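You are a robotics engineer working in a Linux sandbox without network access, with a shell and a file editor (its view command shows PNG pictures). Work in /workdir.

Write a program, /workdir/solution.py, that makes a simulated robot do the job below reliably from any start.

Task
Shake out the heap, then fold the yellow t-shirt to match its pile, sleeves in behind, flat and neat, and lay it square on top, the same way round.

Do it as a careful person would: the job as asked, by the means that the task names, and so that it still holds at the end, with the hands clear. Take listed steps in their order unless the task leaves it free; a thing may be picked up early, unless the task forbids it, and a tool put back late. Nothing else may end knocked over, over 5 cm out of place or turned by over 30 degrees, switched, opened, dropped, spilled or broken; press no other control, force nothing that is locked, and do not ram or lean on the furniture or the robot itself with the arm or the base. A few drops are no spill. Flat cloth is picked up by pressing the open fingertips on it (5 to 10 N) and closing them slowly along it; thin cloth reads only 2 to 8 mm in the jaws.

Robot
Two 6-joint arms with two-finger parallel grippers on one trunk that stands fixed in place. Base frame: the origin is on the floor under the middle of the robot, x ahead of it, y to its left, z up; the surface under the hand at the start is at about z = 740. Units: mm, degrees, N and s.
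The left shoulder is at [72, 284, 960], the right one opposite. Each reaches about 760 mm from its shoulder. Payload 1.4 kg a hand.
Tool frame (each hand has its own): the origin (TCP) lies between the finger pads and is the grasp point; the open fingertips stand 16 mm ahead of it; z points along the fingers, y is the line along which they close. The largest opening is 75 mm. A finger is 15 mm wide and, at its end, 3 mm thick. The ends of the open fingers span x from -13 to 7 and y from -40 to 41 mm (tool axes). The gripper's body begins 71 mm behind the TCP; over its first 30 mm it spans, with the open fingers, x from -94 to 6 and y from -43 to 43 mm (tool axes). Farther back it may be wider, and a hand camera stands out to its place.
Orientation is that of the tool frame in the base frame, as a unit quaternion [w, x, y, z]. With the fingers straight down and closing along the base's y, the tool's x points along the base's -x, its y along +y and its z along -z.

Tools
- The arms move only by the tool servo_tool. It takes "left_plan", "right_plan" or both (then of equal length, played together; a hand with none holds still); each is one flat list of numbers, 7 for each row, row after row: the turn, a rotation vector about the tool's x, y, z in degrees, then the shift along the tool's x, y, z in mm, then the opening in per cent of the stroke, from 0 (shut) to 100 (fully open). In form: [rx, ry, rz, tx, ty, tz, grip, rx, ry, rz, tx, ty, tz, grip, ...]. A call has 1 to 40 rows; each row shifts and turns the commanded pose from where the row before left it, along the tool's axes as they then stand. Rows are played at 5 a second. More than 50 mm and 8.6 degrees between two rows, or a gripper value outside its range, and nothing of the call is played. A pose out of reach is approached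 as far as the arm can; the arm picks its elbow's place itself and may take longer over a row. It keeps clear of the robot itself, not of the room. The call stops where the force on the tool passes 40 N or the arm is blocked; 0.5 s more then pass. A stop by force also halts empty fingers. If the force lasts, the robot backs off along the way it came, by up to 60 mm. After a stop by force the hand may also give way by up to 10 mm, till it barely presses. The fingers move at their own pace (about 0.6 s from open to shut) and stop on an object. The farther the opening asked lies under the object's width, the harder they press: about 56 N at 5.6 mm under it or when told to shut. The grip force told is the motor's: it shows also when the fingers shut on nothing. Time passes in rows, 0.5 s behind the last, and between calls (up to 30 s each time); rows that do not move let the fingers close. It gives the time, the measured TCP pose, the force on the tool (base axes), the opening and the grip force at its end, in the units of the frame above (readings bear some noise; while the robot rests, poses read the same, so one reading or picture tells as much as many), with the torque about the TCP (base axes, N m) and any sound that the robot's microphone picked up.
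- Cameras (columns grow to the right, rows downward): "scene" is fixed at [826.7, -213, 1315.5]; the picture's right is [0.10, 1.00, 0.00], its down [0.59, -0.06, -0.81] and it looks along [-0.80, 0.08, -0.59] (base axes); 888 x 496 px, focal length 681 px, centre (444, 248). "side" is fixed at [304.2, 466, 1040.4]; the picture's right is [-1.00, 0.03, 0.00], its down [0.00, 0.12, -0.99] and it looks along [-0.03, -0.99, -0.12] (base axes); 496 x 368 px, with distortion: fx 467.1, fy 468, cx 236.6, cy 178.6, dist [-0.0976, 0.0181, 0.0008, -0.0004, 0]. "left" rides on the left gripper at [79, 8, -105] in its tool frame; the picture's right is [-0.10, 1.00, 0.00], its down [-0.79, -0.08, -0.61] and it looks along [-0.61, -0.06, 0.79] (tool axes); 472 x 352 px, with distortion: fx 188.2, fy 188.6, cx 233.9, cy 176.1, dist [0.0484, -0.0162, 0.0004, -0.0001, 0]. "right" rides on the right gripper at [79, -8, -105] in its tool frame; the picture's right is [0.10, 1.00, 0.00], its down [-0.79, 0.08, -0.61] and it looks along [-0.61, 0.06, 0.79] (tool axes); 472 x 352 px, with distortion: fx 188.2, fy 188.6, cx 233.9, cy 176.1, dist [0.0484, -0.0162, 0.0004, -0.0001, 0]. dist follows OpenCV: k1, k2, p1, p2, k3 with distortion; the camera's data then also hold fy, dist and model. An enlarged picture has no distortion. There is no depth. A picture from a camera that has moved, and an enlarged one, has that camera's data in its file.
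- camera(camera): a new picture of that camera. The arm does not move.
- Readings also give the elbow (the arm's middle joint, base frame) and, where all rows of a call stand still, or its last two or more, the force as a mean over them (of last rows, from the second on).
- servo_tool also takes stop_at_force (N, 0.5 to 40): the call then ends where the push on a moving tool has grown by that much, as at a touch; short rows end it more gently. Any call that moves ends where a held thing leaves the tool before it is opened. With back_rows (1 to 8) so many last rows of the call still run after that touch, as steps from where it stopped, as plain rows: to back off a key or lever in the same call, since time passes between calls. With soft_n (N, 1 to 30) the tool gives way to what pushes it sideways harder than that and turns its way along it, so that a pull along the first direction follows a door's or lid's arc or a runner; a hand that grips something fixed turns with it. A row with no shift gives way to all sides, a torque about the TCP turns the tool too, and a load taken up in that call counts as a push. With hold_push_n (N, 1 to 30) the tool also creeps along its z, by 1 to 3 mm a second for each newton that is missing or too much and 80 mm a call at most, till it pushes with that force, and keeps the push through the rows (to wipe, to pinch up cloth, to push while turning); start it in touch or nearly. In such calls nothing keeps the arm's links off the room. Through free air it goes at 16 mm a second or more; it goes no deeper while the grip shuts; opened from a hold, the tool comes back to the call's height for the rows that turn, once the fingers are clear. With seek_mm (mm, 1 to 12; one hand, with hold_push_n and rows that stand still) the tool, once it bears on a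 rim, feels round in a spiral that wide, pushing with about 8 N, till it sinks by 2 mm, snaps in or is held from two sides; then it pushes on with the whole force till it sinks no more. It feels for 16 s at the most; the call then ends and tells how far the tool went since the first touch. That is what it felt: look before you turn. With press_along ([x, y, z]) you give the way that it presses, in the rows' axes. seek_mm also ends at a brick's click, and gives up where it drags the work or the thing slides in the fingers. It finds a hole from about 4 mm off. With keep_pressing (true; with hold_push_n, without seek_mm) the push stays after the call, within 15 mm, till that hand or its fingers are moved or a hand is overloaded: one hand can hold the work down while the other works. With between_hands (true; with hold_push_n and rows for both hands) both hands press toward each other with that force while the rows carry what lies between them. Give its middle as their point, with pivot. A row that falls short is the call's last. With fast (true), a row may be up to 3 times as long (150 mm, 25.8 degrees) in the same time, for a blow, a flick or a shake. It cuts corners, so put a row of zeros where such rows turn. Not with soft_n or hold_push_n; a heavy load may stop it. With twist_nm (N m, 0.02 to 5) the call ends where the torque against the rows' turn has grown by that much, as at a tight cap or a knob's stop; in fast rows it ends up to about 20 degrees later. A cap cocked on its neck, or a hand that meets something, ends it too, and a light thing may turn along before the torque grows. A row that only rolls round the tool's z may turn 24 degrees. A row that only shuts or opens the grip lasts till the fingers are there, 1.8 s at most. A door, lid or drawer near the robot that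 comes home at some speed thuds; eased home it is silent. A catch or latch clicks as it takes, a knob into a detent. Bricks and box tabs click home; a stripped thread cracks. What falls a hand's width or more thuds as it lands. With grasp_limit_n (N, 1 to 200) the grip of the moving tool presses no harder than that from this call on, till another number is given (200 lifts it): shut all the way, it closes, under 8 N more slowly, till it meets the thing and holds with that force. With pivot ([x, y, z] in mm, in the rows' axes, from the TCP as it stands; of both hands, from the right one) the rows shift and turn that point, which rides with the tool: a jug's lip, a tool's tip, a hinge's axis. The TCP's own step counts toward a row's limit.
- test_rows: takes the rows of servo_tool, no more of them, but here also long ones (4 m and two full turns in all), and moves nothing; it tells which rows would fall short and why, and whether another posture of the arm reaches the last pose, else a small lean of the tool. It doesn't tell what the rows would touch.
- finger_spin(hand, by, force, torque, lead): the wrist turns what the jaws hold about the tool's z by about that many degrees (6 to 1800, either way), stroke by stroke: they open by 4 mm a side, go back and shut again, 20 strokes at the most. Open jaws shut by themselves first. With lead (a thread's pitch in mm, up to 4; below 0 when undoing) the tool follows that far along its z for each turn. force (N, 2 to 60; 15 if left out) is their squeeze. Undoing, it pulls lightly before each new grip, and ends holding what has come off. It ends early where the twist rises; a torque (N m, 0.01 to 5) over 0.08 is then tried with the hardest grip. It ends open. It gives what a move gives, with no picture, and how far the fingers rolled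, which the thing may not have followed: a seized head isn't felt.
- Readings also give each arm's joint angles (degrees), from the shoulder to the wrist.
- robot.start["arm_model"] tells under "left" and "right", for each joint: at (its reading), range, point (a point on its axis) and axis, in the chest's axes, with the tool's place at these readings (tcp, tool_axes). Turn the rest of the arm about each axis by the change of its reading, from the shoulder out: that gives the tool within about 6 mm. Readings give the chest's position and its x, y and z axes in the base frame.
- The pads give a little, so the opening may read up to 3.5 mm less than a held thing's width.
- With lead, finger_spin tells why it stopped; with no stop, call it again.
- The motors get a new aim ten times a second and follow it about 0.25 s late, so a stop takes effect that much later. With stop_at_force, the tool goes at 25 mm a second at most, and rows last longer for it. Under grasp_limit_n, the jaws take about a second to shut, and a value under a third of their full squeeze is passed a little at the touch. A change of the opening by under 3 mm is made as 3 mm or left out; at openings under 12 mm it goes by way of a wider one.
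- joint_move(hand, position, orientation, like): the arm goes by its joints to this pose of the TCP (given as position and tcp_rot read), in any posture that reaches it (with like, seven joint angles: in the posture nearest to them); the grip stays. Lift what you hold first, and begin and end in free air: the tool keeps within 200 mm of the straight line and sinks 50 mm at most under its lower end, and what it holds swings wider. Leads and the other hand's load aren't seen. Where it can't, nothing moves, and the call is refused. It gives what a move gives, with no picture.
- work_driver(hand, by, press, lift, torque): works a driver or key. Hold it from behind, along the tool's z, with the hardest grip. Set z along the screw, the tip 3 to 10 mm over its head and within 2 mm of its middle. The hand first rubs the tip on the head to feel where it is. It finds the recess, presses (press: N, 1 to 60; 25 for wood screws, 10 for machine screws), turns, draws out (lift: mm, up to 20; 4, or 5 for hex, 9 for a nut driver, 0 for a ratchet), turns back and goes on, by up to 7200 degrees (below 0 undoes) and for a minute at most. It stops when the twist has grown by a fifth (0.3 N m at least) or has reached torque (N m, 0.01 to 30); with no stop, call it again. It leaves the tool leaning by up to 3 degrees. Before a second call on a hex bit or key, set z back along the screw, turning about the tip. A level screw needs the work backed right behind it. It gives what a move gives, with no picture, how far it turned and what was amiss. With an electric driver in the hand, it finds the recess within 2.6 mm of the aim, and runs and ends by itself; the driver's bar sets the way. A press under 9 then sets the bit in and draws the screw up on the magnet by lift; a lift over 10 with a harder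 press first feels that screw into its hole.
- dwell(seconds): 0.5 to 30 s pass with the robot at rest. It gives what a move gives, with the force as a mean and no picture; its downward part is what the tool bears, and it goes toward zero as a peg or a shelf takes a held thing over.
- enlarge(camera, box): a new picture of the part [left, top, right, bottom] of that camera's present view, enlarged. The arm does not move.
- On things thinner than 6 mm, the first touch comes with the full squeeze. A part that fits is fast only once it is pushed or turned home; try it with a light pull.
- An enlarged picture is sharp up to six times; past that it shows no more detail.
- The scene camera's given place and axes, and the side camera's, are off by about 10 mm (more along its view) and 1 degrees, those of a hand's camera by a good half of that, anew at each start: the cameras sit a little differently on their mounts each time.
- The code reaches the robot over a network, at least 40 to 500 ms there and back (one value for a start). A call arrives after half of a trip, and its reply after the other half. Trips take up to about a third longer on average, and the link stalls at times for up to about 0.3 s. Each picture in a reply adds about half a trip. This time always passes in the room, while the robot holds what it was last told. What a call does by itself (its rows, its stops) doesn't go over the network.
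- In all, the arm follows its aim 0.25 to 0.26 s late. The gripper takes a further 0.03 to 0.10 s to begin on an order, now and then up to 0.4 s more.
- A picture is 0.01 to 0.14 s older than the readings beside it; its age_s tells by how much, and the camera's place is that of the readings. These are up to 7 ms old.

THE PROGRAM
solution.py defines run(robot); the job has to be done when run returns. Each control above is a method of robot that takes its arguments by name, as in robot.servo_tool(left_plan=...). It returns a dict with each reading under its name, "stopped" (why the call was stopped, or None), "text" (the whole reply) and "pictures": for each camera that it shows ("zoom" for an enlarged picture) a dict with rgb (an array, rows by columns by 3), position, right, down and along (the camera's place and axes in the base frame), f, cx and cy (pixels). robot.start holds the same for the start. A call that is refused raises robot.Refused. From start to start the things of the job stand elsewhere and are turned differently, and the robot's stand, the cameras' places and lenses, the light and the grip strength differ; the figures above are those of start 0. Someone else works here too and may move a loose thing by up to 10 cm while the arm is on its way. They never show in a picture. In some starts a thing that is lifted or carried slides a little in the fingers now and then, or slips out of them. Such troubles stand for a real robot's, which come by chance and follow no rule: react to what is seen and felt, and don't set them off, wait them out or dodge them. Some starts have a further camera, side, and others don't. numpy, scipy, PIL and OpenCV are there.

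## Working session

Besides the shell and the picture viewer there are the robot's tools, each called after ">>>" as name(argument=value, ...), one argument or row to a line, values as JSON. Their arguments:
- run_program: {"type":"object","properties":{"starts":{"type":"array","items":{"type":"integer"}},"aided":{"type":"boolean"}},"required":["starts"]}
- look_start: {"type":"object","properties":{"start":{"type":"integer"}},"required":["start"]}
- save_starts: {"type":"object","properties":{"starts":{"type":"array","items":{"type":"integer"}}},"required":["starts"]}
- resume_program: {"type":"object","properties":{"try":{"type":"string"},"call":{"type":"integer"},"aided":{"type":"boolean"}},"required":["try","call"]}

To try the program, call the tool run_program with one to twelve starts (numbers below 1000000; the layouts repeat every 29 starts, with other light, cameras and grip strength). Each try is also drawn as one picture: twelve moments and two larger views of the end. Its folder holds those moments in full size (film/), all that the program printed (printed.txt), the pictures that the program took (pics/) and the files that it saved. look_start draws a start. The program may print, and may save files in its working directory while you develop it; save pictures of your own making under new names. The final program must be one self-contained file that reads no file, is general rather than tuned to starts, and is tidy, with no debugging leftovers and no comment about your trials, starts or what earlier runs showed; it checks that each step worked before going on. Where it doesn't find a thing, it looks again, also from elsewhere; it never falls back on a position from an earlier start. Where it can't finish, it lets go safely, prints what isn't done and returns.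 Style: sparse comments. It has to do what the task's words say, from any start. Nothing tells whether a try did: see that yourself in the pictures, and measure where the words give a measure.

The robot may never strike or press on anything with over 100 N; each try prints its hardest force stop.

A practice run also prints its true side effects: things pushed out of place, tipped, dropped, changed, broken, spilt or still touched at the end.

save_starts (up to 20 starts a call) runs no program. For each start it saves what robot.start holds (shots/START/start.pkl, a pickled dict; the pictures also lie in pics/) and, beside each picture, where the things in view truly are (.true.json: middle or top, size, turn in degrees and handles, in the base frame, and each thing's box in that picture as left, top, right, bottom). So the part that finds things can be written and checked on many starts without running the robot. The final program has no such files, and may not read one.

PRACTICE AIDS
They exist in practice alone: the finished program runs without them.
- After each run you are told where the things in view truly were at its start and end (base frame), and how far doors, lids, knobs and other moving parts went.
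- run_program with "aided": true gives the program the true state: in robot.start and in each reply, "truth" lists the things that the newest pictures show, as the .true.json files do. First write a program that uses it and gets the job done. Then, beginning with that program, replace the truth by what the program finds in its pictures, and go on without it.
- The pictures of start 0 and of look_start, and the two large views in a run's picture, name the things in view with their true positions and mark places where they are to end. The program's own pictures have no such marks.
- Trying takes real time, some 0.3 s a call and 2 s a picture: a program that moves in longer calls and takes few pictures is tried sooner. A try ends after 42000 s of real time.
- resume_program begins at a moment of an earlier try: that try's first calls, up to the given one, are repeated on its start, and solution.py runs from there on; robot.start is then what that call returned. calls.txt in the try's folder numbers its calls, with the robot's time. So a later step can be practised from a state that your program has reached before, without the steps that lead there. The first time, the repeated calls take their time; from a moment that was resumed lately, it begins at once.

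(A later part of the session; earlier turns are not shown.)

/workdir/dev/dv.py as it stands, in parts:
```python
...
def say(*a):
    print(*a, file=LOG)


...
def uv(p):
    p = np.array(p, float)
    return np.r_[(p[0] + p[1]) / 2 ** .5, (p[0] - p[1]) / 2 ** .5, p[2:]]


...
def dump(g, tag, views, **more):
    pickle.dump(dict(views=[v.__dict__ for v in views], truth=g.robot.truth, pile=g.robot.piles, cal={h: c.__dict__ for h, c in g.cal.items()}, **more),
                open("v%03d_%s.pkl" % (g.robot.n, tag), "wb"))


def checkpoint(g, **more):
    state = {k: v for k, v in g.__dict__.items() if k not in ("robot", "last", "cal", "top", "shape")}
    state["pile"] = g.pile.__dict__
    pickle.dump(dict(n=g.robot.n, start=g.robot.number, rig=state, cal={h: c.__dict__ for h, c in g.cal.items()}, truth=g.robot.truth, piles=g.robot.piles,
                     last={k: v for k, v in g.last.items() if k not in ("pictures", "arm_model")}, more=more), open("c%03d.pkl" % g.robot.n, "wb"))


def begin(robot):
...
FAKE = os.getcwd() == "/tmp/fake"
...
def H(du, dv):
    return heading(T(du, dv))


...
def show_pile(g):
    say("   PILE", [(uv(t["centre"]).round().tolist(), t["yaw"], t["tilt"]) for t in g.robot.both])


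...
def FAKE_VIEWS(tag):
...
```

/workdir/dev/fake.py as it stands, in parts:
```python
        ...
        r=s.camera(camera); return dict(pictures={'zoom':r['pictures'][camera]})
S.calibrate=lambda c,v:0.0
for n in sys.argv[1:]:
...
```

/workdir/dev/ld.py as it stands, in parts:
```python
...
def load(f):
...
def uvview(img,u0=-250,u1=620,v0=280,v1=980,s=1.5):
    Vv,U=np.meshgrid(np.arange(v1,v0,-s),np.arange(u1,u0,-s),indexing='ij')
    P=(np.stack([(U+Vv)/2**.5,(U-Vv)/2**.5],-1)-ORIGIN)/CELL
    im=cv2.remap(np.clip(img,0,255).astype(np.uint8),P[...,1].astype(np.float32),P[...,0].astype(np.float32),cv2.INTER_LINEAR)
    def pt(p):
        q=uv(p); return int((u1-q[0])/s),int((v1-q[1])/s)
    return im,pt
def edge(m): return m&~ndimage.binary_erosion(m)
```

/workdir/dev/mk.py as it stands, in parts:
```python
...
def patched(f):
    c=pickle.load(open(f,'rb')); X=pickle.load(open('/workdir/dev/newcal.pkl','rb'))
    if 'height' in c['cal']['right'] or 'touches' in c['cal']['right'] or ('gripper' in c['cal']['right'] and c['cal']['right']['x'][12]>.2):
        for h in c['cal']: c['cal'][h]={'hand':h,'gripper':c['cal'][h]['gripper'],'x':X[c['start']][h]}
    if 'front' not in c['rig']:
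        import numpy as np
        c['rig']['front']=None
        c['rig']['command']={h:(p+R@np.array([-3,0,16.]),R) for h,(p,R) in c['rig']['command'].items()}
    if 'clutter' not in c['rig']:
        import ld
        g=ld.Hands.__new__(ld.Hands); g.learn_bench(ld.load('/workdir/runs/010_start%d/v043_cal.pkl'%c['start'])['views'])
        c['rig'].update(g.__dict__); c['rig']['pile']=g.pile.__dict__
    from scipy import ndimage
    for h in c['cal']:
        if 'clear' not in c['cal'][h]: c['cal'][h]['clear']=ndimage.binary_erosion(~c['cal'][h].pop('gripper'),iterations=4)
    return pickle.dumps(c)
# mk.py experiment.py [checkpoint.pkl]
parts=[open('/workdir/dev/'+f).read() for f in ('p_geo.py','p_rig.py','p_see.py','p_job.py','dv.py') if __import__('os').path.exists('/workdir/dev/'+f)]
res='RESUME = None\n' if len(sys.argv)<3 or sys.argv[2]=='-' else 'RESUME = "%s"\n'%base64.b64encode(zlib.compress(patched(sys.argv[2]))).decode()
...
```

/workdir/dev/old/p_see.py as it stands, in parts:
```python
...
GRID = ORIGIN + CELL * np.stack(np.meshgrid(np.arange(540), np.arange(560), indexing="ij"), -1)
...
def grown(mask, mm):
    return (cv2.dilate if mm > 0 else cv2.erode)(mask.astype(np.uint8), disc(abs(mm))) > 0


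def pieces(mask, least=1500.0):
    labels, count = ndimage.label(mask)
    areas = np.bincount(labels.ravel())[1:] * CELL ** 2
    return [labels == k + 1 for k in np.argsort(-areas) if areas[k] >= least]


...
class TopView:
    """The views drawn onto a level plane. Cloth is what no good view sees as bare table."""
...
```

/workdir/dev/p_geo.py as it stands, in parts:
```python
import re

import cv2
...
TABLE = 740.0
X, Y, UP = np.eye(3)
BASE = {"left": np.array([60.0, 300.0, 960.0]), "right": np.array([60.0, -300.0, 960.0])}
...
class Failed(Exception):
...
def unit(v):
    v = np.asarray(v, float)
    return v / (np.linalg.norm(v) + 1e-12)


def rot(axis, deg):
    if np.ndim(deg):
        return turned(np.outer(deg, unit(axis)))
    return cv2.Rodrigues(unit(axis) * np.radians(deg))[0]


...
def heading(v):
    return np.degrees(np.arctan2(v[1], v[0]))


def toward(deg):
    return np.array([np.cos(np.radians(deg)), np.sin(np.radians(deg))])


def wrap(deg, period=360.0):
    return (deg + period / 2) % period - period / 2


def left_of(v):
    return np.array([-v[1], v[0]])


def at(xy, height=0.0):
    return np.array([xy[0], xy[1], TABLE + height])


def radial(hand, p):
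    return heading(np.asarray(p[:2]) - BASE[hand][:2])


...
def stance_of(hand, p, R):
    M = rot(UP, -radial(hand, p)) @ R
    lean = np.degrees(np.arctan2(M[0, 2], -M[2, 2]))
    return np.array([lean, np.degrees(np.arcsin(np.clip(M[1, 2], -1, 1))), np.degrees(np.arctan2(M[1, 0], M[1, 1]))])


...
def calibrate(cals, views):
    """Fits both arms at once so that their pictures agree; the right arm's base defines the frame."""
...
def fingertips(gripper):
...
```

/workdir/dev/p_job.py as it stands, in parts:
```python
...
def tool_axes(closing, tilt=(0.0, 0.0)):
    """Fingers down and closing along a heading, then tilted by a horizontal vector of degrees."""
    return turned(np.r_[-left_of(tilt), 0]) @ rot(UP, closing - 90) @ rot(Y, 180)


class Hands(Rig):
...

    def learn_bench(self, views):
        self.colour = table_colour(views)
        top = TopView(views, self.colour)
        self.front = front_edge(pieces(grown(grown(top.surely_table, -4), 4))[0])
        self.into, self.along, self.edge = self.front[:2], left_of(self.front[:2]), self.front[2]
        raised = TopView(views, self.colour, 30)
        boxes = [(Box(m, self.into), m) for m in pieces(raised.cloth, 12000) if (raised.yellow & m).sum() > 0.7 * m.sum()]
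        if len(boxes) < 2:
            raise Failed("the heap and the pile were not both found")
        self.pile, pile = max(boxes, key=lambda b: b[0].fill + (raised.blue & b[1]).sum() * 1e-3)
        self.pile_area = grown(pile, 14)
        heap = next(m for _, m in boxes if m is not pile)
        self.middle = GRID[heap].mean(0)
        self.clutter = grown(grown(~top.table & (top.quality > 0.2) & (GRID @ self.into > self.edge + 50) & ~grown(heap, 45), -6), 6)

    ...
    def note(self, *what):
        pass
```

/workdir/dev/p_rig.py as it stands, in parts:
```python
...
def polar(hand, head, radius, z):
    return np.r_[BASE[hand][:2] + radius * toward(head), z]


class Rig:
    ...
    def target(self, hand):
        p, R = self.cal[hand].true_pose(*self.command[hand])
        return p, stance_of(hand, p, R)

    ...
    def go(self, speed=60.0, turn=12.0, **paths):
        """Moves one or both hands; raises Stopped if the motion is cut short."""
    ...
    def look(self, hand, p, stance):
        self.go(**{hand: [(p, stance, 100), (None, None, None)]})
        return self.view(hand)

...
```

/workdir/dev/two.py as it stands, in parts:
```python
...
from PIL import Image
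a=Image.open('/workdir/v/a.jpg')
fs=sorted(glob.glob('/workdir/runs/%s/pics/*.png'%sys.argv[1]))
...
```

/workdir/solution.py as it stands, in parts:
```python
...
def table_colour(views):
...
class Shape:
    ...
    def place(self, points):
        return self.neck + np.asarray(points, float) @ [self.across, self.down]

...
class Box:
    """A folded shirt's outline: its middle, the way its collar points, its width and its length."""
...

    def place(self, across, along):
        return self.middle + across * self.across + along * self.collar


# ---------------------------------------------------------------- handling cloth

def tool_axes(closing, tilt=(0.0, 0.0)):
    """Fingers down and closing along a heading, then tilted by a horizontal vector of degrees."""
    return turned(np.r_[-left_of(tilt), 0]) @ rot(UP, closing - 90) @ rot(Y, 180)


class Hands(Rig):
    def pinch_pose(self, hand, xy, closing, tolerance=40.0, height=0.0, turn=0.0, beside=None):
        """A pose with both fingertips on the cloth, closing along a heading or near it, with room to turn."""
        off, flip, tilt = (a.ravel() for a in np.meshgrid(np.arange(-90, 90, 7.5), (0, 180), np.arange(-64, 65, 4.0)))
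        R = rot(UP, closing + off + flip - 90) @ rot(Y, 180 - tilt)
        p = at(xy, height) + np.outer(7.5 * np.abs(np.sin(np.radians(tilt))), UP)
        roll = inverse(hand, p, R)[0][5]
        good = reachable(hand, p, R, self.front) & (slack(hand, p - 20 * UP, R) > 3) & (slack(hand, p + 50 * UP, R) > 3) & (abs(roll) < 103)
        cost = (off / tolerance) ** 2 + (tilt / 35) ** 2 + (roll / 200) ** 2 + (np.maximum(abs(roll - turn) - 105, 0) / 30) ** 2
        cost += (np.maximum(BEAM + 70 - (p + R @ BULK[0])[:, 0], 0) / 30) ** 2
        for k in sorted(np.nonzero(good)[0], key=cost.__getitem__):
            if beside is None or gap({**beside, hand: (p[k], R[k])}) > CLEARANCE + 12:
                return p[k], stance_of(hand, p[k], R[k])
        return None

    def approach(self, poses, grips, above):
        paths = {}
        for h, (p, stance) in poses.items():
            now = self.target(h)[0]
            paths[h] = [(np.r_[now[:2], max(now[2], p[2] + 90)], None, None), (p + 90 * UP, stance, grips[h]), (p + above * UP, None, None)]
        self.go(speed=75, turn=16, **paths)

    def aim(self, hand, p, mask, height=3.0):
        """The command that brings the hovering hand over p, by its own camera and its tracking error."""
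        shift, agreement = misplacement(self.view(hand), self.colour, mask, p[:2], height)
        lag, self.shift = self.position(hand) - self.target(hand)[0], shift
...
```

```bash
cd /workdir/dev; python3 - <<'E'
import pickle
p=pickle.load(open('piles.pkl','rb'))
print([(s,round((t['centre'][0]+t['centre'][1])/2**.5),round((t['centre'][0]-t['centre'][1])/2**.5),round(45-(t['yaw']+90))%360,t['foot_top_z'][1]) for s,t in sorted(p.items())])
E
cat ../runs/019_start0/log.txt | cut -c1-160; diff <(sed -n '/def run/,$p' ../runs/019_start0/solution.py) <(sed -n '/def run/,$p' e17.py)
```

```text
[(0, 471, 641, 91, 781.0), (1, 484, 619, 96, 781.0), (2, 376, 621, 95, 781.0), (3, 509, 546, 87, 781.0), (4, 479, 590, 57, 781.0), (5, 455, 604, 89, 781.0), (6, 414, 668, 104, 781.0), (7, 475, 634, 116, 781.0), (8, 508, 531, 78, 781.0), (9, 475, 639, 119, 781.0), (10, 394, 593, 81, 781.0), (12, 454, 509, 88, 781.0), (13, 446, 633, 99, 781.0), (19, 377, 697, 73, 781.0), (21, 338, 659, 92, 781.0), (27, 445, 576, 72, 781.0), (28, 487, 514, 93, 781.0)]
pile #189 TRUTH [[123, 610, 752], [131, 660, 745], [206, 584, 754], [122, 457, 764]] neck [122. 569. 762.] {'top_z': 797.0, 'lies_open': 0.28}
checkpoint 189 t 250.2
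   box [459.9 643.3] [ -2. 100.] [188.4 208.6]
   PILE [([471.0, 641.0, 770.0], -136.0, 0), ([476.0, 634.0, 750.0], -138.0, 0)]
press 30  #192 t=254.5 r uv [362.1 577.3 776.2] err [4.5 0.6 9.2] F [ 0.6  0.1 -0.1] open 45.9 st [40.  -0.2 90.2]
press 15  #193 t=255.3 r uv [364.4 578.6 772.1] err [11.4  4.7 20.7] F [ 0.6 -0.8  1.1] open 45.9 st [40.  -0.2 90.2]
press 0   #194 t=256.2 r uv [364.9 579.  768.2] err [16.4  7.9 32.5] F [-0.1 -0.5  2.6] open 46.2 st [40.  -0.2 90.2]
slid      #196 t=257.7 r uv [340.3 564.  766.5] err [21.2 11.  31.3] F [0.8 0.4 3.7] open 45.9 st [40.  -0.2 90.2]
slid      #197 t=259.0 r uv [311.9 546.6 766.5] err [22.4 11.8 31.5] F [3.6 1.9 1.5] open 45.6 st [40.  -0.2 90.2]
pile #203 TRUTH [[123, 610, 752], [132, 660, 745], [206, 584, 754], [122, 457, 764]] neck [122. 569. 762.] {'top_z': 797.0, 'lies_open': 0.28}
checkpoint 203 t 264.6
   box [458.8 640.9] [-3.2 99.9] [188.5 208.8]
   PILE [([468.0, 638.0, 770.0], -136.0, 0), ([472.0, 631.0, 750.0], -138.0, 0)]
3,8c3,10
<     c, d, w, l = box_of(peek(g, "pile", T(400, 600)), T(470, 640), T(0, 1), 30)
<     show_pile(g)
<     out = toward(radial("right", c))
<     opening = 46
<     def pose(xy, h, lean=40):
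<         R = rot(UP, heading(out)) @ rot(Y, 180 - lean) @ rot(UP, 90)
---
>     d = T(0, 1)
>     def now():
>         g.view("right")
>         show_pile(g)
>         c = np.array(g.robot.piles["centre"][:2]) + T(-11, 2)
>         return c, toward(radial("right", c))
>     def pose(xy, h, lean, roll, opening, grip=None):
>         R = rot(UP, heading(out)) @ rot(Y, 180 - lean) @ rot(UP, roll)
10,20c12,20
<         return p, stance_of("right", p, R), opening / .75
<     a = c - out * (min(w / 2 / abs(out @ left_of(d)), l / 2 / abs(out @ d)) - 17)
<     g.go(right=[pose(a, 130), pose(a, 50)])
<     dump(g, "hover", [g.view("right")])
<     for h in (30, 15, 0):
<         b = a - out * (35 - h) * 0.4
<         g.go(speed=16, right=[pose(b, h)])
<         show(g, "press %d" % h)
<     g.view("right")
<     for k in (1, 2):
<         g.go(speed=12, right=[pose(b - out * 35 * k, h)])
---
>         return p, stance_of("right", p, R), opening / .75 if grip is None else grip
>     def trial(a, *how):
>         g.go(right=[pose(a, 110, *how), pose(a, 48, *how)])
>         for h in (22, -5):
>             b = a - out * (35 - h) * 0.5
>             g.go(speed=16, right=[pose(b, h, *how)])
>             show(g, "press %d" % h)
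>         g.view("right")
>         g.go(speed=12, right=[pose(b - out * 25, h, *how)])
21a22,39
>         p = g.position("right")
>         g.go(right=[(p + UP * 10, None, None), (p + UP * 60, None, None)])
>     g.go(right=[(tab(300, 560, 920), (30, 0, 0), 100)])
>     c, out = now()
>     edge = min(94 / abs(out @ left_of(d)), 104 / abs(out @ d))
>     trial(c - out * (edge - 17), 35, 90, 32)
>     c, out = now()
>     corner = c + T(-94 + 25, -104 + 25)
>     sign = 1 if axes_of("right", c, (45, 0, 35))[2, 1] * (axes_of("right", c, (45, 0, 35))[:2, 1] @ left_of(out)) < 0 else -1
>     trial(corner, 42, 30 * sign, 60)
>     c, out = now()
>     a = c - out * (edge - 28)
>     g.go(right=[pose(a, 110, 55, 90, 60), pose(a, 47, 55, 90, 60)])
>     g.go(speed=16, right=[pose(a, 30, 55, 90, 60)])
>     show(g, "scoop")
>     p, st = g.target("right")
>     g.go(right=[(p + UP * 2, None, 60), (p, None, 40), (p + UP * 2, None, 20), (p, None, 0)])
>     show(g, "shut")
23,26c41,44
<     p = g.position("right")
<     g.go(right=[(p + UP * 10, None, None), (p + UP * 100, None, None)])
<     box_of(peek(g, "pile", T(400, 600)), T(470, 640), T(0, 1), 30)
<     show_pile(g)
---
>     g.go(speed=12, right=[(p - np.r_[out * 40, -10], None, 0)])
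>     show(g, "slid")
>     g.go(right=[(None, None, 80), (p - np.r_[out * 60, -80], None, 80)])
>     now()
```

```bash
cd /workdir/dev; python3 - <<'E'
s=open('p_see.py').read()
s=s.replace('''    def place(self, across, along):
        return self.middle + across * self.across + along * self.collar
''','''    def place(self, across, along):
        return self.middle + across * self.across + along * self.collar

    def moved(self, middle, turn):
        box = copy.copy(self)
        box.middle, box.collar = middle, toward(heading(self.collar) + turn)
        box.across = left_of(box.collar)
        return box

    def turn_to(self, other):
        return wrap(heading(other.collar) - heading(self.collar))

    def between(self, other, k):
        return self.moved(self.middle + k * (other.middle - self.middle), k * self.turn_to(other))


def nearest(masks, xy):
    if not masks:
        raise Failed("no yellow cloth is to be seen")
    return min(masks, key=lambda m: np.linalg.norm(GRID[m].mean(0) - xy))


def measure(views, colour, near, height, collar=None):
    """The outline of a flat stack of cloth: what covers both the table and the plane of its top."""
    low, top = TopView(views, colour, 2), TopView(views, colour, height)
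    mask = nearest(pieces(grown(grown(low.cloth & top.cloth, -8), 8), 12000), near)
    red, blue = (GRID[layer & mask] for layer in (top.red, top.blue))
    if collar is None:
        if min(len(red), len(blue)) < 30:
            raise Failed("the print on the pile is not to be seen")
        collar = left_of(np.linalg.svd(blue - blue.mean(0), full_matrices=False)[2][0])
        collar *= np.sign(collar @ (red.mean(0) - blue.mean(0)))
    box = Box(mask, collar)
    box.mask, box.flower = mask, red.mean(0) if len(red) >= 30 else None
    return box
''')
open('p_see.py','w').write(s)
s=open('p_geo.py').read()
s=s.replace("import re\n","import copy\nimport re\n")
open('p_geo.py','w').write(s)
s=open('p_job.py').read()
s=s.replace('''    def learn_bench(self''','''    def inspect(self, xy):
        """Two views of a small thing, from its left and from its right."""
        distance = np.linalg.norm(xy - BASE["right"][:2])
        radius, spread = np.clip(distance - 60, 240, 570), np.degrees(95 / distance)
        lean = np.interp(radius, [470, 570], [0, 28])
        self.rise("right")
        return [self.look("right", polar("right", radial("right", xy) + side * spread, radius, 1000), (lean, 0, 0)) for side in (-1, 1)]

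    def rise(self, hand):
        now = self.target(hand)[0]
        if now[2] < TABLE + 110:
            self.go(**{hand: [(at(now, 150), None, None)]})

    def pull_pile(self, pile, goal, lean=55, under=0):
        """Takes the pile by the edge that faces the arm and draws it to goal."""
        out = toward(radial("right", pile.middle))
        face = max(np.array([(1, 0), (-1, 0), (0, 1), (0, -1)]), key=lambda f: (pile.middle - pile.place(*f)) @ out)
        inward = pile.middle - pile.place(*face)
        slant = np.clip(wrap(heading(out) - heading(inward)), -90, 90)
        slant -= np.clip(slant, -22, 22)

        def pose(box, depth, height, grip):
            inward = box.middle - box.place(*face)
            p = at(box.place(*face * box.size / 2) + inward * depth, height)
            return p, stance_of("right", p, rot(UP, heading(inward) + slant) @ rot(Y, 180 - lean) @ rot(UP, 90)), grip

        self.rise("right")
        self.go(right=[pose(pile, 0, 120, 80), pose(pile, 4, 45, 80)])
        self.note("hover", "right")
        self.go(speed=16, right=[pose(pile, 9, 8, 80), pose(pile, 9 + under, 8, 80)])
        self.note("scoop", "right")
        self.go(right=[pose(pile, 11 + under, 8 + k % 2 * 2, grip) for k, grip in enumerate((60, 40, 20, 0))])
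        self.note("shut", "right")
        self.go(speed=16, turn=5, right=[pose(pile.between(goal, k), 11, 18, 0) for k in (0.1, 0.4, 0.7, 1)])
        self.note("pulled", "right")
        self.go(right=[pose(goal, 8, 30, 50), pose(goal, 0, 36, 70), pose(goal, -30, 70, 70), pose(goal, -30, 150, 70)])

    def push_pile(self, pile, goal):
        """Pushes the pile to goal with its corner between the open fingertips."""
        way = goal.middle - pile.middle
        corner = min(np.array([(1, 1), (1, -1), (-1, 1), (-1, -1)]), key=lambda c: pile.between(goal, 0.5).place(*c) @ way)

        def pose(box, depth, height):
            inward = unit(box.middle - box.place(*corner))
            p = at(box.place(*corner * box.size / 2) + inward * depth, height)
            lean = np.interp(np.linalg.norm((p - BASE["right"])[:2]), [450, 680], [30, 52])
            return p, stance_of("right", p, tool_axes(heading(inward) + 90, inward * lean)), 100

        self.rise("right")
        self.go(right=[pose(pile, -10, 120), pose(pile, 5, 16)])
        self.note("behind", "right")
        self.go(speed=16, turn=5, right=[pose(pile, 36, 16)] + [pose(pile.between(goal, k), 40, 16) for k in (0.33, 0.67, 1)])
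        self.note("pushed", "right")
        self.go(right=[pose(goal, 0, 20), pose(goal, -30, 60), pose(goal, -50, 150)])

    def learn_bench(self''')
open('p_job.py','w').write(s)
E
cat > e31.py <<'E'


def pile_now(g, tag, near):
    views = g.inspect(near)
    dump(g, tag, views)
    show_pile(g)
    if FAKE:
        return g.pile.moved(near, H(0, 1) - heading(g.pile.collar))
    box = measure(views, g.colour, near, 41)
    say(tag, "#%d t=%.0f" % (g.robot.n, g.robot.t), uv(box.middle), round(45 - heading(box.collar)) % 360, box.size)
    return box


def run(robot):
    g, _ = begin(robot)
    views = g.calibrate()
    dump(g, "cal", views)
    if FAKE:
        views = FAKE_VIEWS("heap")
    g.learn_bench(views)
    say("edge", g.edge, uv(g.into * 100), "heap", uv(g.middle), "pile", uv(g.pile.middle), "fit", g.fit)
    checkpoint(g)
    home = pile_now(g, "home", g.pile.middle)
    goal = home.moved(g.along * 350 + g.into * (g.edge + 140), heading(g.into) - heading(home.collar))
    try:
        g.pull_pile(home, goal, *((68, 12) if g.robot.number in (12, 5) else ()))
    except Stopped as e:
        say("stopped", e)
        g.go(right=[(None, None, 80), (g.target("right")[0] + [-20, 0, 60], None, 80)])
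    pile = pile_now(g, "near", goal.middle)
    g.push_pile(pile, home)
    pile_now(g, "back", home.middle)
E
python3 mk.py e31.py && sed -i 's/^S.calibrate=lambda c,v:0.0/def _cal(c,v):\n    for k in c.values(): k.clear=np.ones((352,472),bool)\n    return 0.0\nS.calibrate=_cal/' fake.py && python3 fake.py 3 && cat /tmp/fake/log.txt
```

```text
start 3 time 65.4
edge 365.677400548437 [ -0.3 100. ] heap [110.1 465.5] pile [497.7 543.4] fit 0.0
   PILE []
hover    #48 t=45.2 r uv [419.5 543.4 785. ] err [-0. -0. -0.] F [0. 0. 0.] open 60.0 st [52.4 20.  75.2]
scoop    #49 t=46.6 r uv [424.5 543.4 748. ] err [-0. -0. -0.] F [0. 0. 0.] open 60.0 st [52.4 19.9 75.3]
shut     #50 t=48.0 r uv [426.5 543.4 750. ] err [-0. -0. -0.] F [0. 0. 0.] open 3 st [52.4 19.8 75.4]
pulled   #51 t=50.8 r uv [277.2 506.6 757.9] err [-0. -0. -0.] F [0. 0. 0.] open 3 st [51.6 22.5 73.1]
   PILE []
behind   #57 t=57.6 r uv [269.8 413.5 755.9] err [-0. -0. -0.] F [0. 0. 0.] open 75.0 st [ 29.2 -12.9  21.8]
pushed   #58 t=61.0 r uv [443.8 474.8 756. ] err [-0. -0. -0.] F [0. 0. 0.] open 75.0 st [ 46.4 -18.9  17.1]
   PILE []
```

>>> run_program(
  starts=[0,4,7,19,12,5],
  aided=true,
)

```text
start 0: the program ran to its end; ended at 92 s after 63 calls; force stops 0; side effects: tee pile was pushed out of place; picture: runs/031_start0/film.png
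truly, at the start (base frame, mm): yellow t-shirt middle [401.0, -243.0, 773.0], its own corners (two of the hem, then the upper outer ends) [[326.0, -189.0, 750.0], [365.0, -263.0, 741.0], [410.0, -346.0, 745.0], [432.0, -153.0, 741.0]], the middle of its top edge [488.0, -274.0, 745.0], 21% lying open; steel pot middle [198.0, -467.0, 768.0], turned 135.0 degrees; brass sieve middle [136.0, -508.0, 764.0], turned 135.0 degrees; splash ring middle [98.0, -567.0, 747.0], turned 135.0 degrees; washer lid middle [19.0, -589.0, 750.0], turned 135.0 degrees; wooden caddy middle [251.0, -675.0, 756.0], turned -135.0 degrees
truly, at the end (base frame, mm): yellow t-shirt middle [401.0, -243.0, 773.0], its own corners (two of the hem, then the upper outer ends) [[326.0, -189.0, 750.0], [365.0, -263.0, 741.0], [410.0, -346.0, 745.0], [432.0, -152.0, 741.0]], the middle of its top edge [488.0, -274.0, 745.0], 21% lying open; folded yellow t-shirt middle [771.0, -118.0, 770.0], turned -127.0 degrees; folded yellow t-shirt middle [792.0, -45.0, 750.0], turned -123.0 degrees; door middle [475.0, 546.0, 999.0], turned to 0.0 degrees (shut 0.0, open 100.0); door lever middle [679.0, 342.0, 1021.0], turned to -0.0 degrees (shut 0.0, open 40.0)
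truly, parts that move: door turns from 0 (shut) to 100 (open) degrees: 0 at the start, 0 to 0 on the way, 0 at the end; door lever turns from 0 (shut) to 40 (open) degrees: -0 at the start, -0 to -0 on the way, -0 at the end

start 4: the program crashed; ended at 77 s after 50 calls; force stops 0; side effects: tee pile was pushed out of place; tee pile is still touched; picture: runs/031_start4/film.png
truly, at the start (base frame, mm): yellow t-shirt middle [398.0, -245.0, 773.0], its own corners (two of the hem, then the upper outer ends) [[473.0, -299.0, 750.0], [434.0, -225.0, 741.0], [389.0, -142.0, 745.0], [367.0, -335.0, 741.0]], the middle of its top edge [311.0, -214.0, 745.0], 21% lying open; steel pot middle [198.0, -467.0, 768.0], turned 135.0 degrees; brass sieve middle [136.0, -508.0, 764.0], turned 135.0 degrees; splash ring middle [98.0, -567.0, 747.0], turned 135.0 degrees; washer lid middle [19.0, -589.0, 750.0], turned 135.0 degrees; wooden caddy middle [251.0, -675.0, 756.0], turned -135.0 degrees
truly, at the end (base frame, mm): yellow t-shirt middle [398.0, -245.0, 773.0], its own corners (two of the hem, then the upper outer ends) [[473.0, -299.0, 750.0], [434.0, -225.0, 741.0], [389.0, -142.0, 745.0], [367.0, -335.0, 741.0]], the middle of its top edge [311.0, -214.0, 745.0], 21% lying open; folded yellow t-shirt middle [764.0, -76.0, 790.0], turned -101.0 degrees; folded yellow t-shirt middle [761.0, -73.0, 750.0], turned -104.0 degrees; door middle [475.0, 546.0, 999.0], turned to 0.0 degrees (shut 0.0, open 100.0); door lever middle [679.0, 342.0, 1021.0], turned to -0.0 degrees (shut 0.0, open 40.0)
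truly, parts that move: door turns from 0 (shut) to 100 (open) degrees: 0 at the start, 0 to 0 on the way, 0 at the end; door lever turns from 0 (shut) to 40 (open) degrees: -0 at the start, -0 to -0 on the way, -0 at the end
Traceback (most recent call last):
  File "solution.py", line 1261, in run
    g.pull_pile(home, goal, *((68, 12) if g.robot.number in (12, 5) else ()))
    ~~~~~~~~~~~^^^^^^^^^^^^^^^^^^^^^^^^^^^^^^^^^^^^^^^^^^^^^^^^^^^^^^^^^^^^^^
  File "solution.py", line 989, in pull_pile
    self.go(speed=16, turn=5, right=[pose(pile.between(goal, k), 11, 18, 0) for k in (0.1, 0.4, 0.7, 1)])
    ~~~~~~~^^^^^^^^^^^^^^^^^^^^^^^^^^^^^^^^^^^^^^^^^^^^^^^^^^^^^^^^^^^^^^^^^^^^^^^^^^^^^^^^^^^^^^^^^^^^^^
  File "solution.py", line 403, in go
    rows, poses = self.rows(paths, speed, turn)
                  ~~~~~~~~~^^^^^^^^^^^^^^^^^^^^
  File "solution.py", line 378, in rows
    for step in zip(*self.plan(paths, speed, turn).values()):
                     ~~~~~~~~~^^^^^^^^^^^^^^^^^^^^
  File "solution.py", line 363, in plan
    p, stance = within_reach(h, now[h][:3] if p is None else p, now[h][3:6] if stance is None else stance, self.front)
                ~~~~~~~~~~~~^^^^^^^^^^^^^^^^^^^^^^^^^^^^^^^^^^^^^^^^^^^^^^^^^^^^^^^^^^^^^^^^^^^^^^^^^^^^^^^^^^^^^^^^^^
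  File "solution.py", line 307, in within_reach
    raise Failed("a pose lies out of reach")
<run_path>.Failed: a pose lies out of reach

start 7: the program ran to its end; ended at 84 s after 63 calls; force stops 0; side effects: tee pile was pushed out of place; picture: runs/031_start7/film.png
truly, at the start (base frame, mm): yellow t-shirt middle [401.0, -243.0, 773.0], its own corners (two of the hem, then the upper outer ends) [[326.0, -189.0, 750.0], [365.0, -263.0, 741.0], [410.0, -346.0, 745.0], [432.0, -153.0, 741.0]], the middle of its top edge [488.0, -274.0, 745.0], 21% lying open; steel pot middle [198.0, -467.0, 768.0], turned 135.0 degrees; brass sieve middle [136.0, -508.0, 764.0], turned 135.0 degrees; splash ring middle [98.0, -567.0, 747.0], turned 135.0 degrees; washer lid middle [19.0, -589.0, 750.0], turned 135.0 degrees
truly, at the end (base frame, mm): yellow t-shirt middle [401.0, -243.0, 772.0], its own corners (two of the hem, then the upper outer ends) [[325.0, -188.0, 749.0], [365.0, -263.0, 741.0], [410.0, -346.0, 745.0], [433.0, -152.0, 741.0]], the middle of its top edge [488.0, -274.0, 745.0], 21% lying open; folded yellow t-shirt middle [783.0, -101.0, 770.0], turned -142.0 degrees; folded yellow t-shirt middle [778.0, -84.0, 750.0], turned -120.0 degrees; door middle [475.0, 546.0, 999.0], turned to 0.0 degrees (shut 0.0, open 100.0); door lever middle [679.0, 342.0, 1021.0], turned to -0.0 degrees (shut 0.0, open 40.0)
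truly, parts that move: door turns from 0 (shut) to 100 (open) degrees: 0 at the start, 0 to 0 on the way, 0 at the end; door lever turns from 0 (shut) to 40 (open) degrees: -0 at the start, -0 to -0 on the way, -0 at the end

start 19: the program crashed; ended at 50 s after 43 calls; force stops 0; side effects: none; picture: runs/031_start19/film.png
truly, at the start (base frame, mm): yellow t-shirt middle [365.0, -349.0, 773.0], its own corners (two of the hem, then the upper outer ends) [[290.0, -295.0, 750.0], [330.0, -369.0, 741.0], [375.0, -452.0, 745.0], [397.0, -259.0, 741.0]], the middle of its top edge [453.0, -380.0, 745.0], 21% lying open; steel pot middle [163.0, -573.0, 768.0], turned 135.0 degrees; brass sieve middle [100.0, -614.0, 764.0], turned 135.0 degrees
truly, at the end (base frame, mm): yellow t-shirt middle [365.0, -349.0, 773.0], its own corners (two of the hem, then the upper outer ends) [[290.0, -295.0, 750.0], [330.0, -369.0, 741.0], [375.0, -452.0, 745.0], [397.0, -259.0, 741.0]], the middle of its top edge [453.0, -380.0, 745.0], 21% lying open; door middle [440.0, 440.0, 999.0], turned to 0.0 degrees (shut 0.0, open 100.0); door lever middle [644.0, 236.0, 1021.0], turned to -0.0 degrees (shut 0.0, open 40.0); steel pot middle [163.0, -573.0, 768.0], turned 135.0 degrees; brass sieve middle [100.0, -614.0, 764.0], turned 135.0 degrees; splash ring middle [62.0, -673.0, 747.0], turned 135.0 degrees
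truly, parts that move: door turns from 0 (shut) to 100 (open) degrees: 0 at the start, 0 to 0 on the way, 0 at the end; door lever turns from 0 (shut) to 40 (open) degrees: -0 at the start, -0 to -0 on the way, -0 at the end
Traceback (most recent call last):
  File "solution.py", line 1255, in run
    g.learn_bench(views)
    ~~~~~~~~~~~~~^^^^^^^
  File "solution.py", line 1019, in learn_bench
    raise Failed("the heap and the pile were not both found")
<run_path>.Failed: the heap and the pile were not both found

start 12: the program crashed; ended at 93 s after 57 calls; force stops 1, the hardest at 40 N; side effects: tee pile was pushed out of place; picture: runs/031_start12/film.png
truly, at the start (base frame, mm): yellow t-shirt middle [398.0, -245.0, 773.0], its own corners (two of the hem, then the upper outer ends) [[473.0, -299.0, 750.0], [434.0, -225.0, 741.0], [389.0, -142.0, 745.0], [367.0, -335.0, 741.0]], the middle of its top edge [311.0, -214.0, 745.0], 21% lying open; steel pot middle [198.0, -467.0, 768.0], turned 135.0 degrees; wooden caddy middle [251.0, -675.0, 756.0], turned -135.0 degrees
truly, at the end (base frame, mm): yellow t-shirt middle [395.0, -247.0, 770.0], its own corners (two of the hem, then the upper outer ends) [[474.0, -299.0, 749.0], [434.0, -225.0, 741.0], [389.0, -143.0, 746.0], [367.0, -335.0, 741.0]], the middle of its top edge [311.0, -214.0, 745.0], 22% lying open; folded yellow t-shirt middle [588.0, -136.0, 770.0], turned -117.0 degrees; folded yellow t-shirt middle [586.0, -126.0, 750.0], turned -119.0 degrees; door middle [475.0, 546.0, 999.0], turned to 0.0 degrees (shut 0.0, open 100.0); door lever middle [679.0, 342.0, 1021.0], turned to -0.0 degrees (shut 0.0, open 40.0)
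truly, parts that move: door turns from 0 (shut) to 100 (open) degrees: 0 at the start, 0 to 0 on the way, 0 at the end; door lever turns from 0 (shut) to 40 (open) degrees: -0 at the start, -0 to -0 on the way, -0 at the end
Traceback (most recent call last):
  File "solution.py", line 1266, in run
    g.push_pile(pile, home)
    ~~~~~~~~~~~^^^^^^^^^^^^
  File "solution.py", line 1005, in push_pile
    self.go(right=[pose(pile, -10, 120), pose(pile, 5, 16)])
    ~~~~~~~^^^^^^^^^^^^^^^^^^^^^^^^^^^^^^^^^^^^^^^^^^^^^^^^^
  File "solution.py", line 417, in go
    raise Stopped(self.last["stopped"] or "a pose was out of reach")
<run_path>.Stopped: stopped in row 13 (right hand): the force on the tool passed its limit at 40 N (the readings are from after the stop); the commanded pose is now the measured one

start 5: the program ran to its end; ended at 95 s after 63 calls; force stops 0; side effects: none; picture: runs/031_start5/film.png
truly, at the start (base frame, mm): yellow t-shirt middle [434.0, -351.0, 773.0], its own corners (two of the hem, then the upper outer ends) [[509.0, -405.0, 750.0], [469.0, -331.0, 741.0], [424.0, -248.0, 745.0], [402.0, -441.0, 741.0]], the middle of its top edge [346.0, -320.0, 745.0], 21% lying open; door middle [511.0, 440.0, 999.0], turned to 0.0 degrees (shut 0.0, open 100.0); steel pot middle [233.0, -573.0, 768.0], turned 135.0 degrees; brass sieve middle [171.0, -614.0, 764.0], turned 135.0 degrees; splash ring middle [133.0, -673.0, 747.0], turned 135.0 degrees; door lever middle [715.0, 236.0, 1021.0], turned to -0.0 degrees (shut 0.0, open 40.0); washer lid middle [54.0, -695.0, 750.0], turned 135.0 degrees
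truly, at the end (base frame, mm): yellow t-shirt middle [430.0, -353.0, 770.0], its own corners (two of the hem, then the upper outer ends) [[509.0, -405.0, 749.0], [469.0, -331.0, 741.0], [424.0, -249.0, 746.0], [402.0, -441.0, 741.0]], the middle of its top edge [346.0, -320.0, 745.0], 22% lying open; door middle [511.0, 440.0, 999.0], turned to 0.0 degrees (shut 0.0, open 100.0); folded yellow t-shirt middle [765.0, -124.0, 770.0], turned -144.0 degrees; folded yellow t-shirt middle [758.0, -118.0, 750.0], turned -139.0 degrees; door lever middle [715.0, 236.0, 1021.0], turned to -0.0 degrees (shut 0.0, open 40.0)
truly, parts that move: door turns from 0 (shut) to 100 (open) degrees: 0 at the start, 0 to 0 on the way, 0 at the end; door lever turns from 0 (shut) to 40 (open) degrees: -0 at the start, -0 to -0 on the way, -0 at the end
```

```bash
cd /workdir/dev; for s in 0 4 7 12 5; do echo "--- $s"; cut -c1-150 ../runs/031_start$s/log.txt; done
```

```text
--- 0
edge 345.8365387423533 [ -1. 100.] heap [ 90. 441.] pile [441. 630.] fit 0.5891261800917402
   PILE [([471.0, 641.0, 770.0], -136.0, 0), ([476.0, 634.0, 750.0], -138.0, 0)]
home #47 t=66 [461. 638.] 92 [149. 187.]
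hover    #48 t=68.7 r uv [391. 638. 796.] err [ 0.  3. 11.] F [-1. -2.  1.] open 59.1 st [52. 20. 75.]
scoop    #49 t=70.2 r uv [396. 641. 770.] err [ 0.  5. 23.] F [-3. -2.  2.] open 58.8 st [52. 20. 75.]
shut     #50 t=72.3 r uv [411. 649. 792.] err [11. 12. 43.] F [1. 2. 2.] open 12.6 st [52. 20. 75.]
pulled   #51 t=75.8 r uv [302. 506. 794.] err [17. 17. 38.] F [1. 1. 2.] open 11.4 st [53. 16. 78.]
   PILE [([385.0, 518.0, 770.0], -138.0, 0), ([409.0, 529.0, 750.0], -131.0, 0)]
near #56 t=82 [386. 524.] 96 [155. 182.]
behind   #57 t=83.8 r uv [332. 430. 767.] err [10. -0. 12.] F [-0. -1.  1.] open 75.0 st [ 33. -18.  26.]
pushed   #58 t=86.7 r uv [417. 575. 770.] err [ 3.  2. 14.] F [-4. -2.  2.] open 75.0 st [ 49. -14.  12.]
   PILE [([462.0, 629.0, 770.0], -127.0, 0), ([528.0, 592.0, 750.0], -123.0, 0)]
back #63 t=91 [475. 614.] 83 [183. 205.]
--- 4
edge 354.1533582909625 [  0. 100.] heap [104. 454.] pile [465. 577.] fit 0.3782886847460466
   PILE [([479.0, 590.0, 770.0], -102.0, 0), ([477.0, 581.0, 750.0], -105.0, 0)]
home #47 t=69 [469. 582.] 57 [152. 176.]
hover    #48 t=73.2 r uv [420. 513. 785.] err [-2.  1.  0.] F [-2.  0.  0.] open 60.1 st [ 52. -21. 105.]
scoop    #49 t=74.7 r uv [429. 517. 766.] err [ 4.  1. 18.] F [-4. -2.  4.] open 59.8 st [ 52. -21. 105.]
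shut     #50 t=76.8 r uv [436. 522. 772.] err [ 9.  4. 22.] F [-0.  0.  2.] open 11.2 st [ 52. -21. 105.]
--- 7
edge 357.6543539952728 [  1. 100.] heap [110. 451.] pile [476. 627.] fit 0.42514205687324613
   PILE [([475.0, 634.0, 770.0], -161.0, 0), ([482.0, 626.0, 750.0], -164.0, 0)]
home #47 t=59 [481. 629.] 118 [145. 181.]
hover    #48 t=62.1 r uv [424. 602. 799.] err [ 4.  4. 14.] F [-0. -1.  0.] open 60.1 st [55.  2. 88.]
scoop    #49 t=63.5 r uv [428. 604. 768.] err [ 4.  4. 20.] F [-2. -2.  2.] open 60.1 st [55.  2. 88.]
shut     #50 t=65.4 r uv [440. 612. 785.] err [14. 11. 35.] F [-1. -2.  3.] open 12.8 st [55.  2. 88.]
pulled   #51 t=68.8 r uv [312. 512. 794.] err [21. 16. 36.] F [1. 2. 2.] open 11.8 st [52. 23. 73.]
   PILE [([376.0, 515.0, 770.0], -136.0, 0), ([421.0, 533.0, 750.0], -115.0, 0)]
near #56 t=74 [396. 516.] 90 [175. 184.]
behind   #57 t=76.0 r uv [315. 425. 761.] err [ 3. -3.  5.] F [ 0. -0.  1.] open 75.0 st [ 33. -14.  21.]
pushed   #58 t=79.3 r uv [441. 539. 773.] err [ 1.  2. 11.] F [-3. -0.  2.] open 75.0 st [ 48. -36.  34.]
   PILE [([482.0, 625.0, 770.0], -142.0, 0), ([491.0, 610.0, 750.0], -120.0, 0)]
back #63 t=84 [488. 612.] 84 [156. 195.]
--- 12
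edge 341.1530012089047 [ -1. 100.] heap [ 99. 444.] pile [438. 491.] fit 0.6404762403807053
   PILE [([454.0, 509.0, 770.0], -133.0, 0), ([458.0, 503.0, 750.0], -136.0, 0)]
home #47 t=72 [473. 503.] 114 [116. 196.]
hover    #48 t=75.7 r uv [429. 482. 810.] err [ 5.  1. 26.] F [-3. -1.  4.] open 59.8 st [68. -3. 91.]
scoop    #49 t=77.3 r uv [457. 494. 805.] err [16.  5. 58.] F [-2. -1.  5.] open 59.8 st [63. -2. 91.]
shut     #50 t=78.9 r uv [452. 492. 780.] err [10.  3. 30.] F [1. 1. 2.] open 0.0 st [65. -2. 91.]
pulled   #51 t=81.9 r uv [308. 489. 778.] err [10.  4. 21.] F [ 3. -1.  2.] open 0.0 st [66. 24. 80.]
   PILE [([320.0, 512.0, 770.0], -117.0, 0), ([325.0, 503.0, 750.0], -119.0, 0)]
near #56 t=88 [314. 496.] 72 [155. 166.]
   !! call 57 servo_tool stopped: stopped in row 13 (right hand): the force on the tool passed its limit at 40 N (the readings are from after the stop
--- 5
edge 445.6339076966593 [  1. 100.] heap [ 59. 549.] pile [450. 585.] fit 0.3686029748725875
   PILE [([455.0, 604.0, 770.0], -134.0, 0), ([460.0, 599.0, 750.0], -136.0, 0)]
home #47 t=70 [452. 585.] 88 [146. 183.]
hover    #48 t=73.4 r uv [380. 587. 787.] err [-3.  0.  2.] F [-1. -1.  1.] open 60.0 st [66. 23. 80.]
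scoop    #49 t=74.9 r uv [404. 593. 770.] err [ 4.  6. 22.] F [-3. -1.  3.] open 59.8 st [62. 22. 80.]
shut     #50 t=76.8 r uv [409. 594. 774.] err [ 7.  7. 25.] F [0. 1. 1.] open 11.1 st [63. 22. 80.]
pulled   #51 t=79.2 r uv [302. 585. 777.] err [10.  1. 19.] F [2. 0. 1.] open 10.2 st [65. 26. 79.]
   PILE [([375.0, 595.0, 770.0], -135.0, 0), ([404.0, 601.0, 750.0], -129.0, 0)]
near #56 t=85 [379. 583.] 90 [147. 175.]
behind   #57 t=87.6 r uv [313. 502. 761.] err [3. 3. 5.] F [ 0. -0.  1.] open 75.0 st [ 37. -11.  14.]
pushed   #58 t=90.0 r uv [402. 530. 761.] err [-3.  3.  5.] F [-0. -1.  1.] open 75.0 st [ 46. -13.  12.]
   PILE [([453.0, 629.0, 770.0], -144.0, 0), ([453.0, 619.0, 750.0], -139.0, 0)]
back #63 t=95 [449. 609.] 99 [148. 185.]
```

```bash
cd /workdir/dev; cat > t_meas.py <<'E'
from ld import *
ims=[]
for f in sys.argv[1:]:
    d=load(glob.glob('/workdir/runs/'+f+'*.pkl')[0]); V=d['views']
    cal=load(glob.glob('/workdir/runs/'+f.split('/')[0]+'/v*cal.pkl')[0]); col=table_colour(cal['views'])
    c=uv(d['pile']['centre'])
    row=[cv2.resize(v.rgb,(402,300)) for v in V]
    for h in (2,41):
        t=TopView(V,col,h); im=t.rgb.copy(); im[edge(t.cloth)]=(255,0,0)
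        im,pt=uvview(im,c[0]-200,c[0]+200,c[1]-150,c[1]+150,1.0)
        k=toward(d['pile']['yaw']+90); P=np.array(d['pile']['centre'][:2])
        cv2.polylines(im,[np.array([pt(P+k*a*99.5+left_of(k)*b*90) for a,b in((1,1),(1,-1),(-1,-1),(-1,1))])],True,(0,0,255))
        row.append(im)
    ims.append(np.hstack(row))
cv2.imwrite('/workdir/v/a.jpg',np.vstack(ims)[...,::-1])
E
python3 t_meas.py 031_start0/v047 031_start12/v047 031_start7/v056
```

```text
Traceback (most recent call last):
  File "/workdir/dev/t_meas.py", line 14, in <module>
    ims.append(np.hstack(row))
               ~~~~~~~~~^^^^^
ValueError: all the input array dimensions except for the concatenation axis must match exactly, but along dimension 0, the array at index 0 has size 300 and the array at index 2 has size 301
```

View /workdir/v/a.jpg

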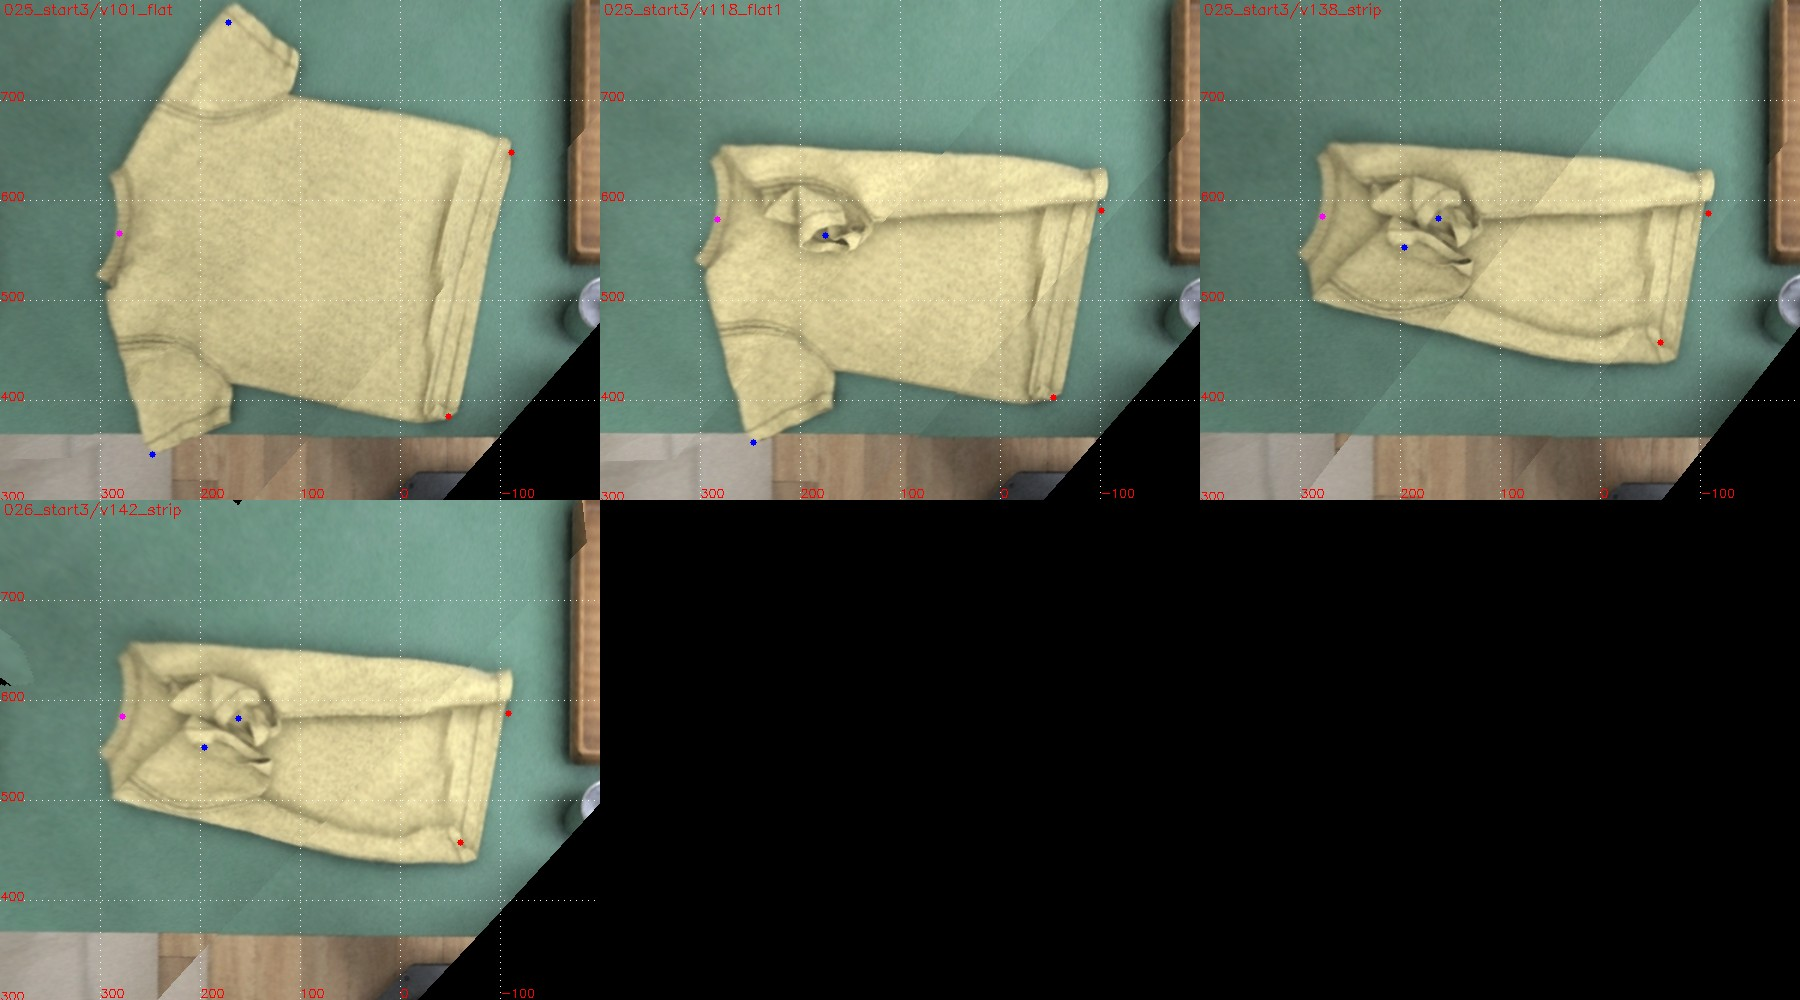

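```bash
cd /workdir/dev; sed -i "s/c=uv(d\['pile'\]\['centre'\])/c=uv(d['pile']['centre']).round()/" t_meas.py; python3 t_meas.py 031_start0/v047 031_start12/v047 031_start7/v056
```

```text
(no output)
```

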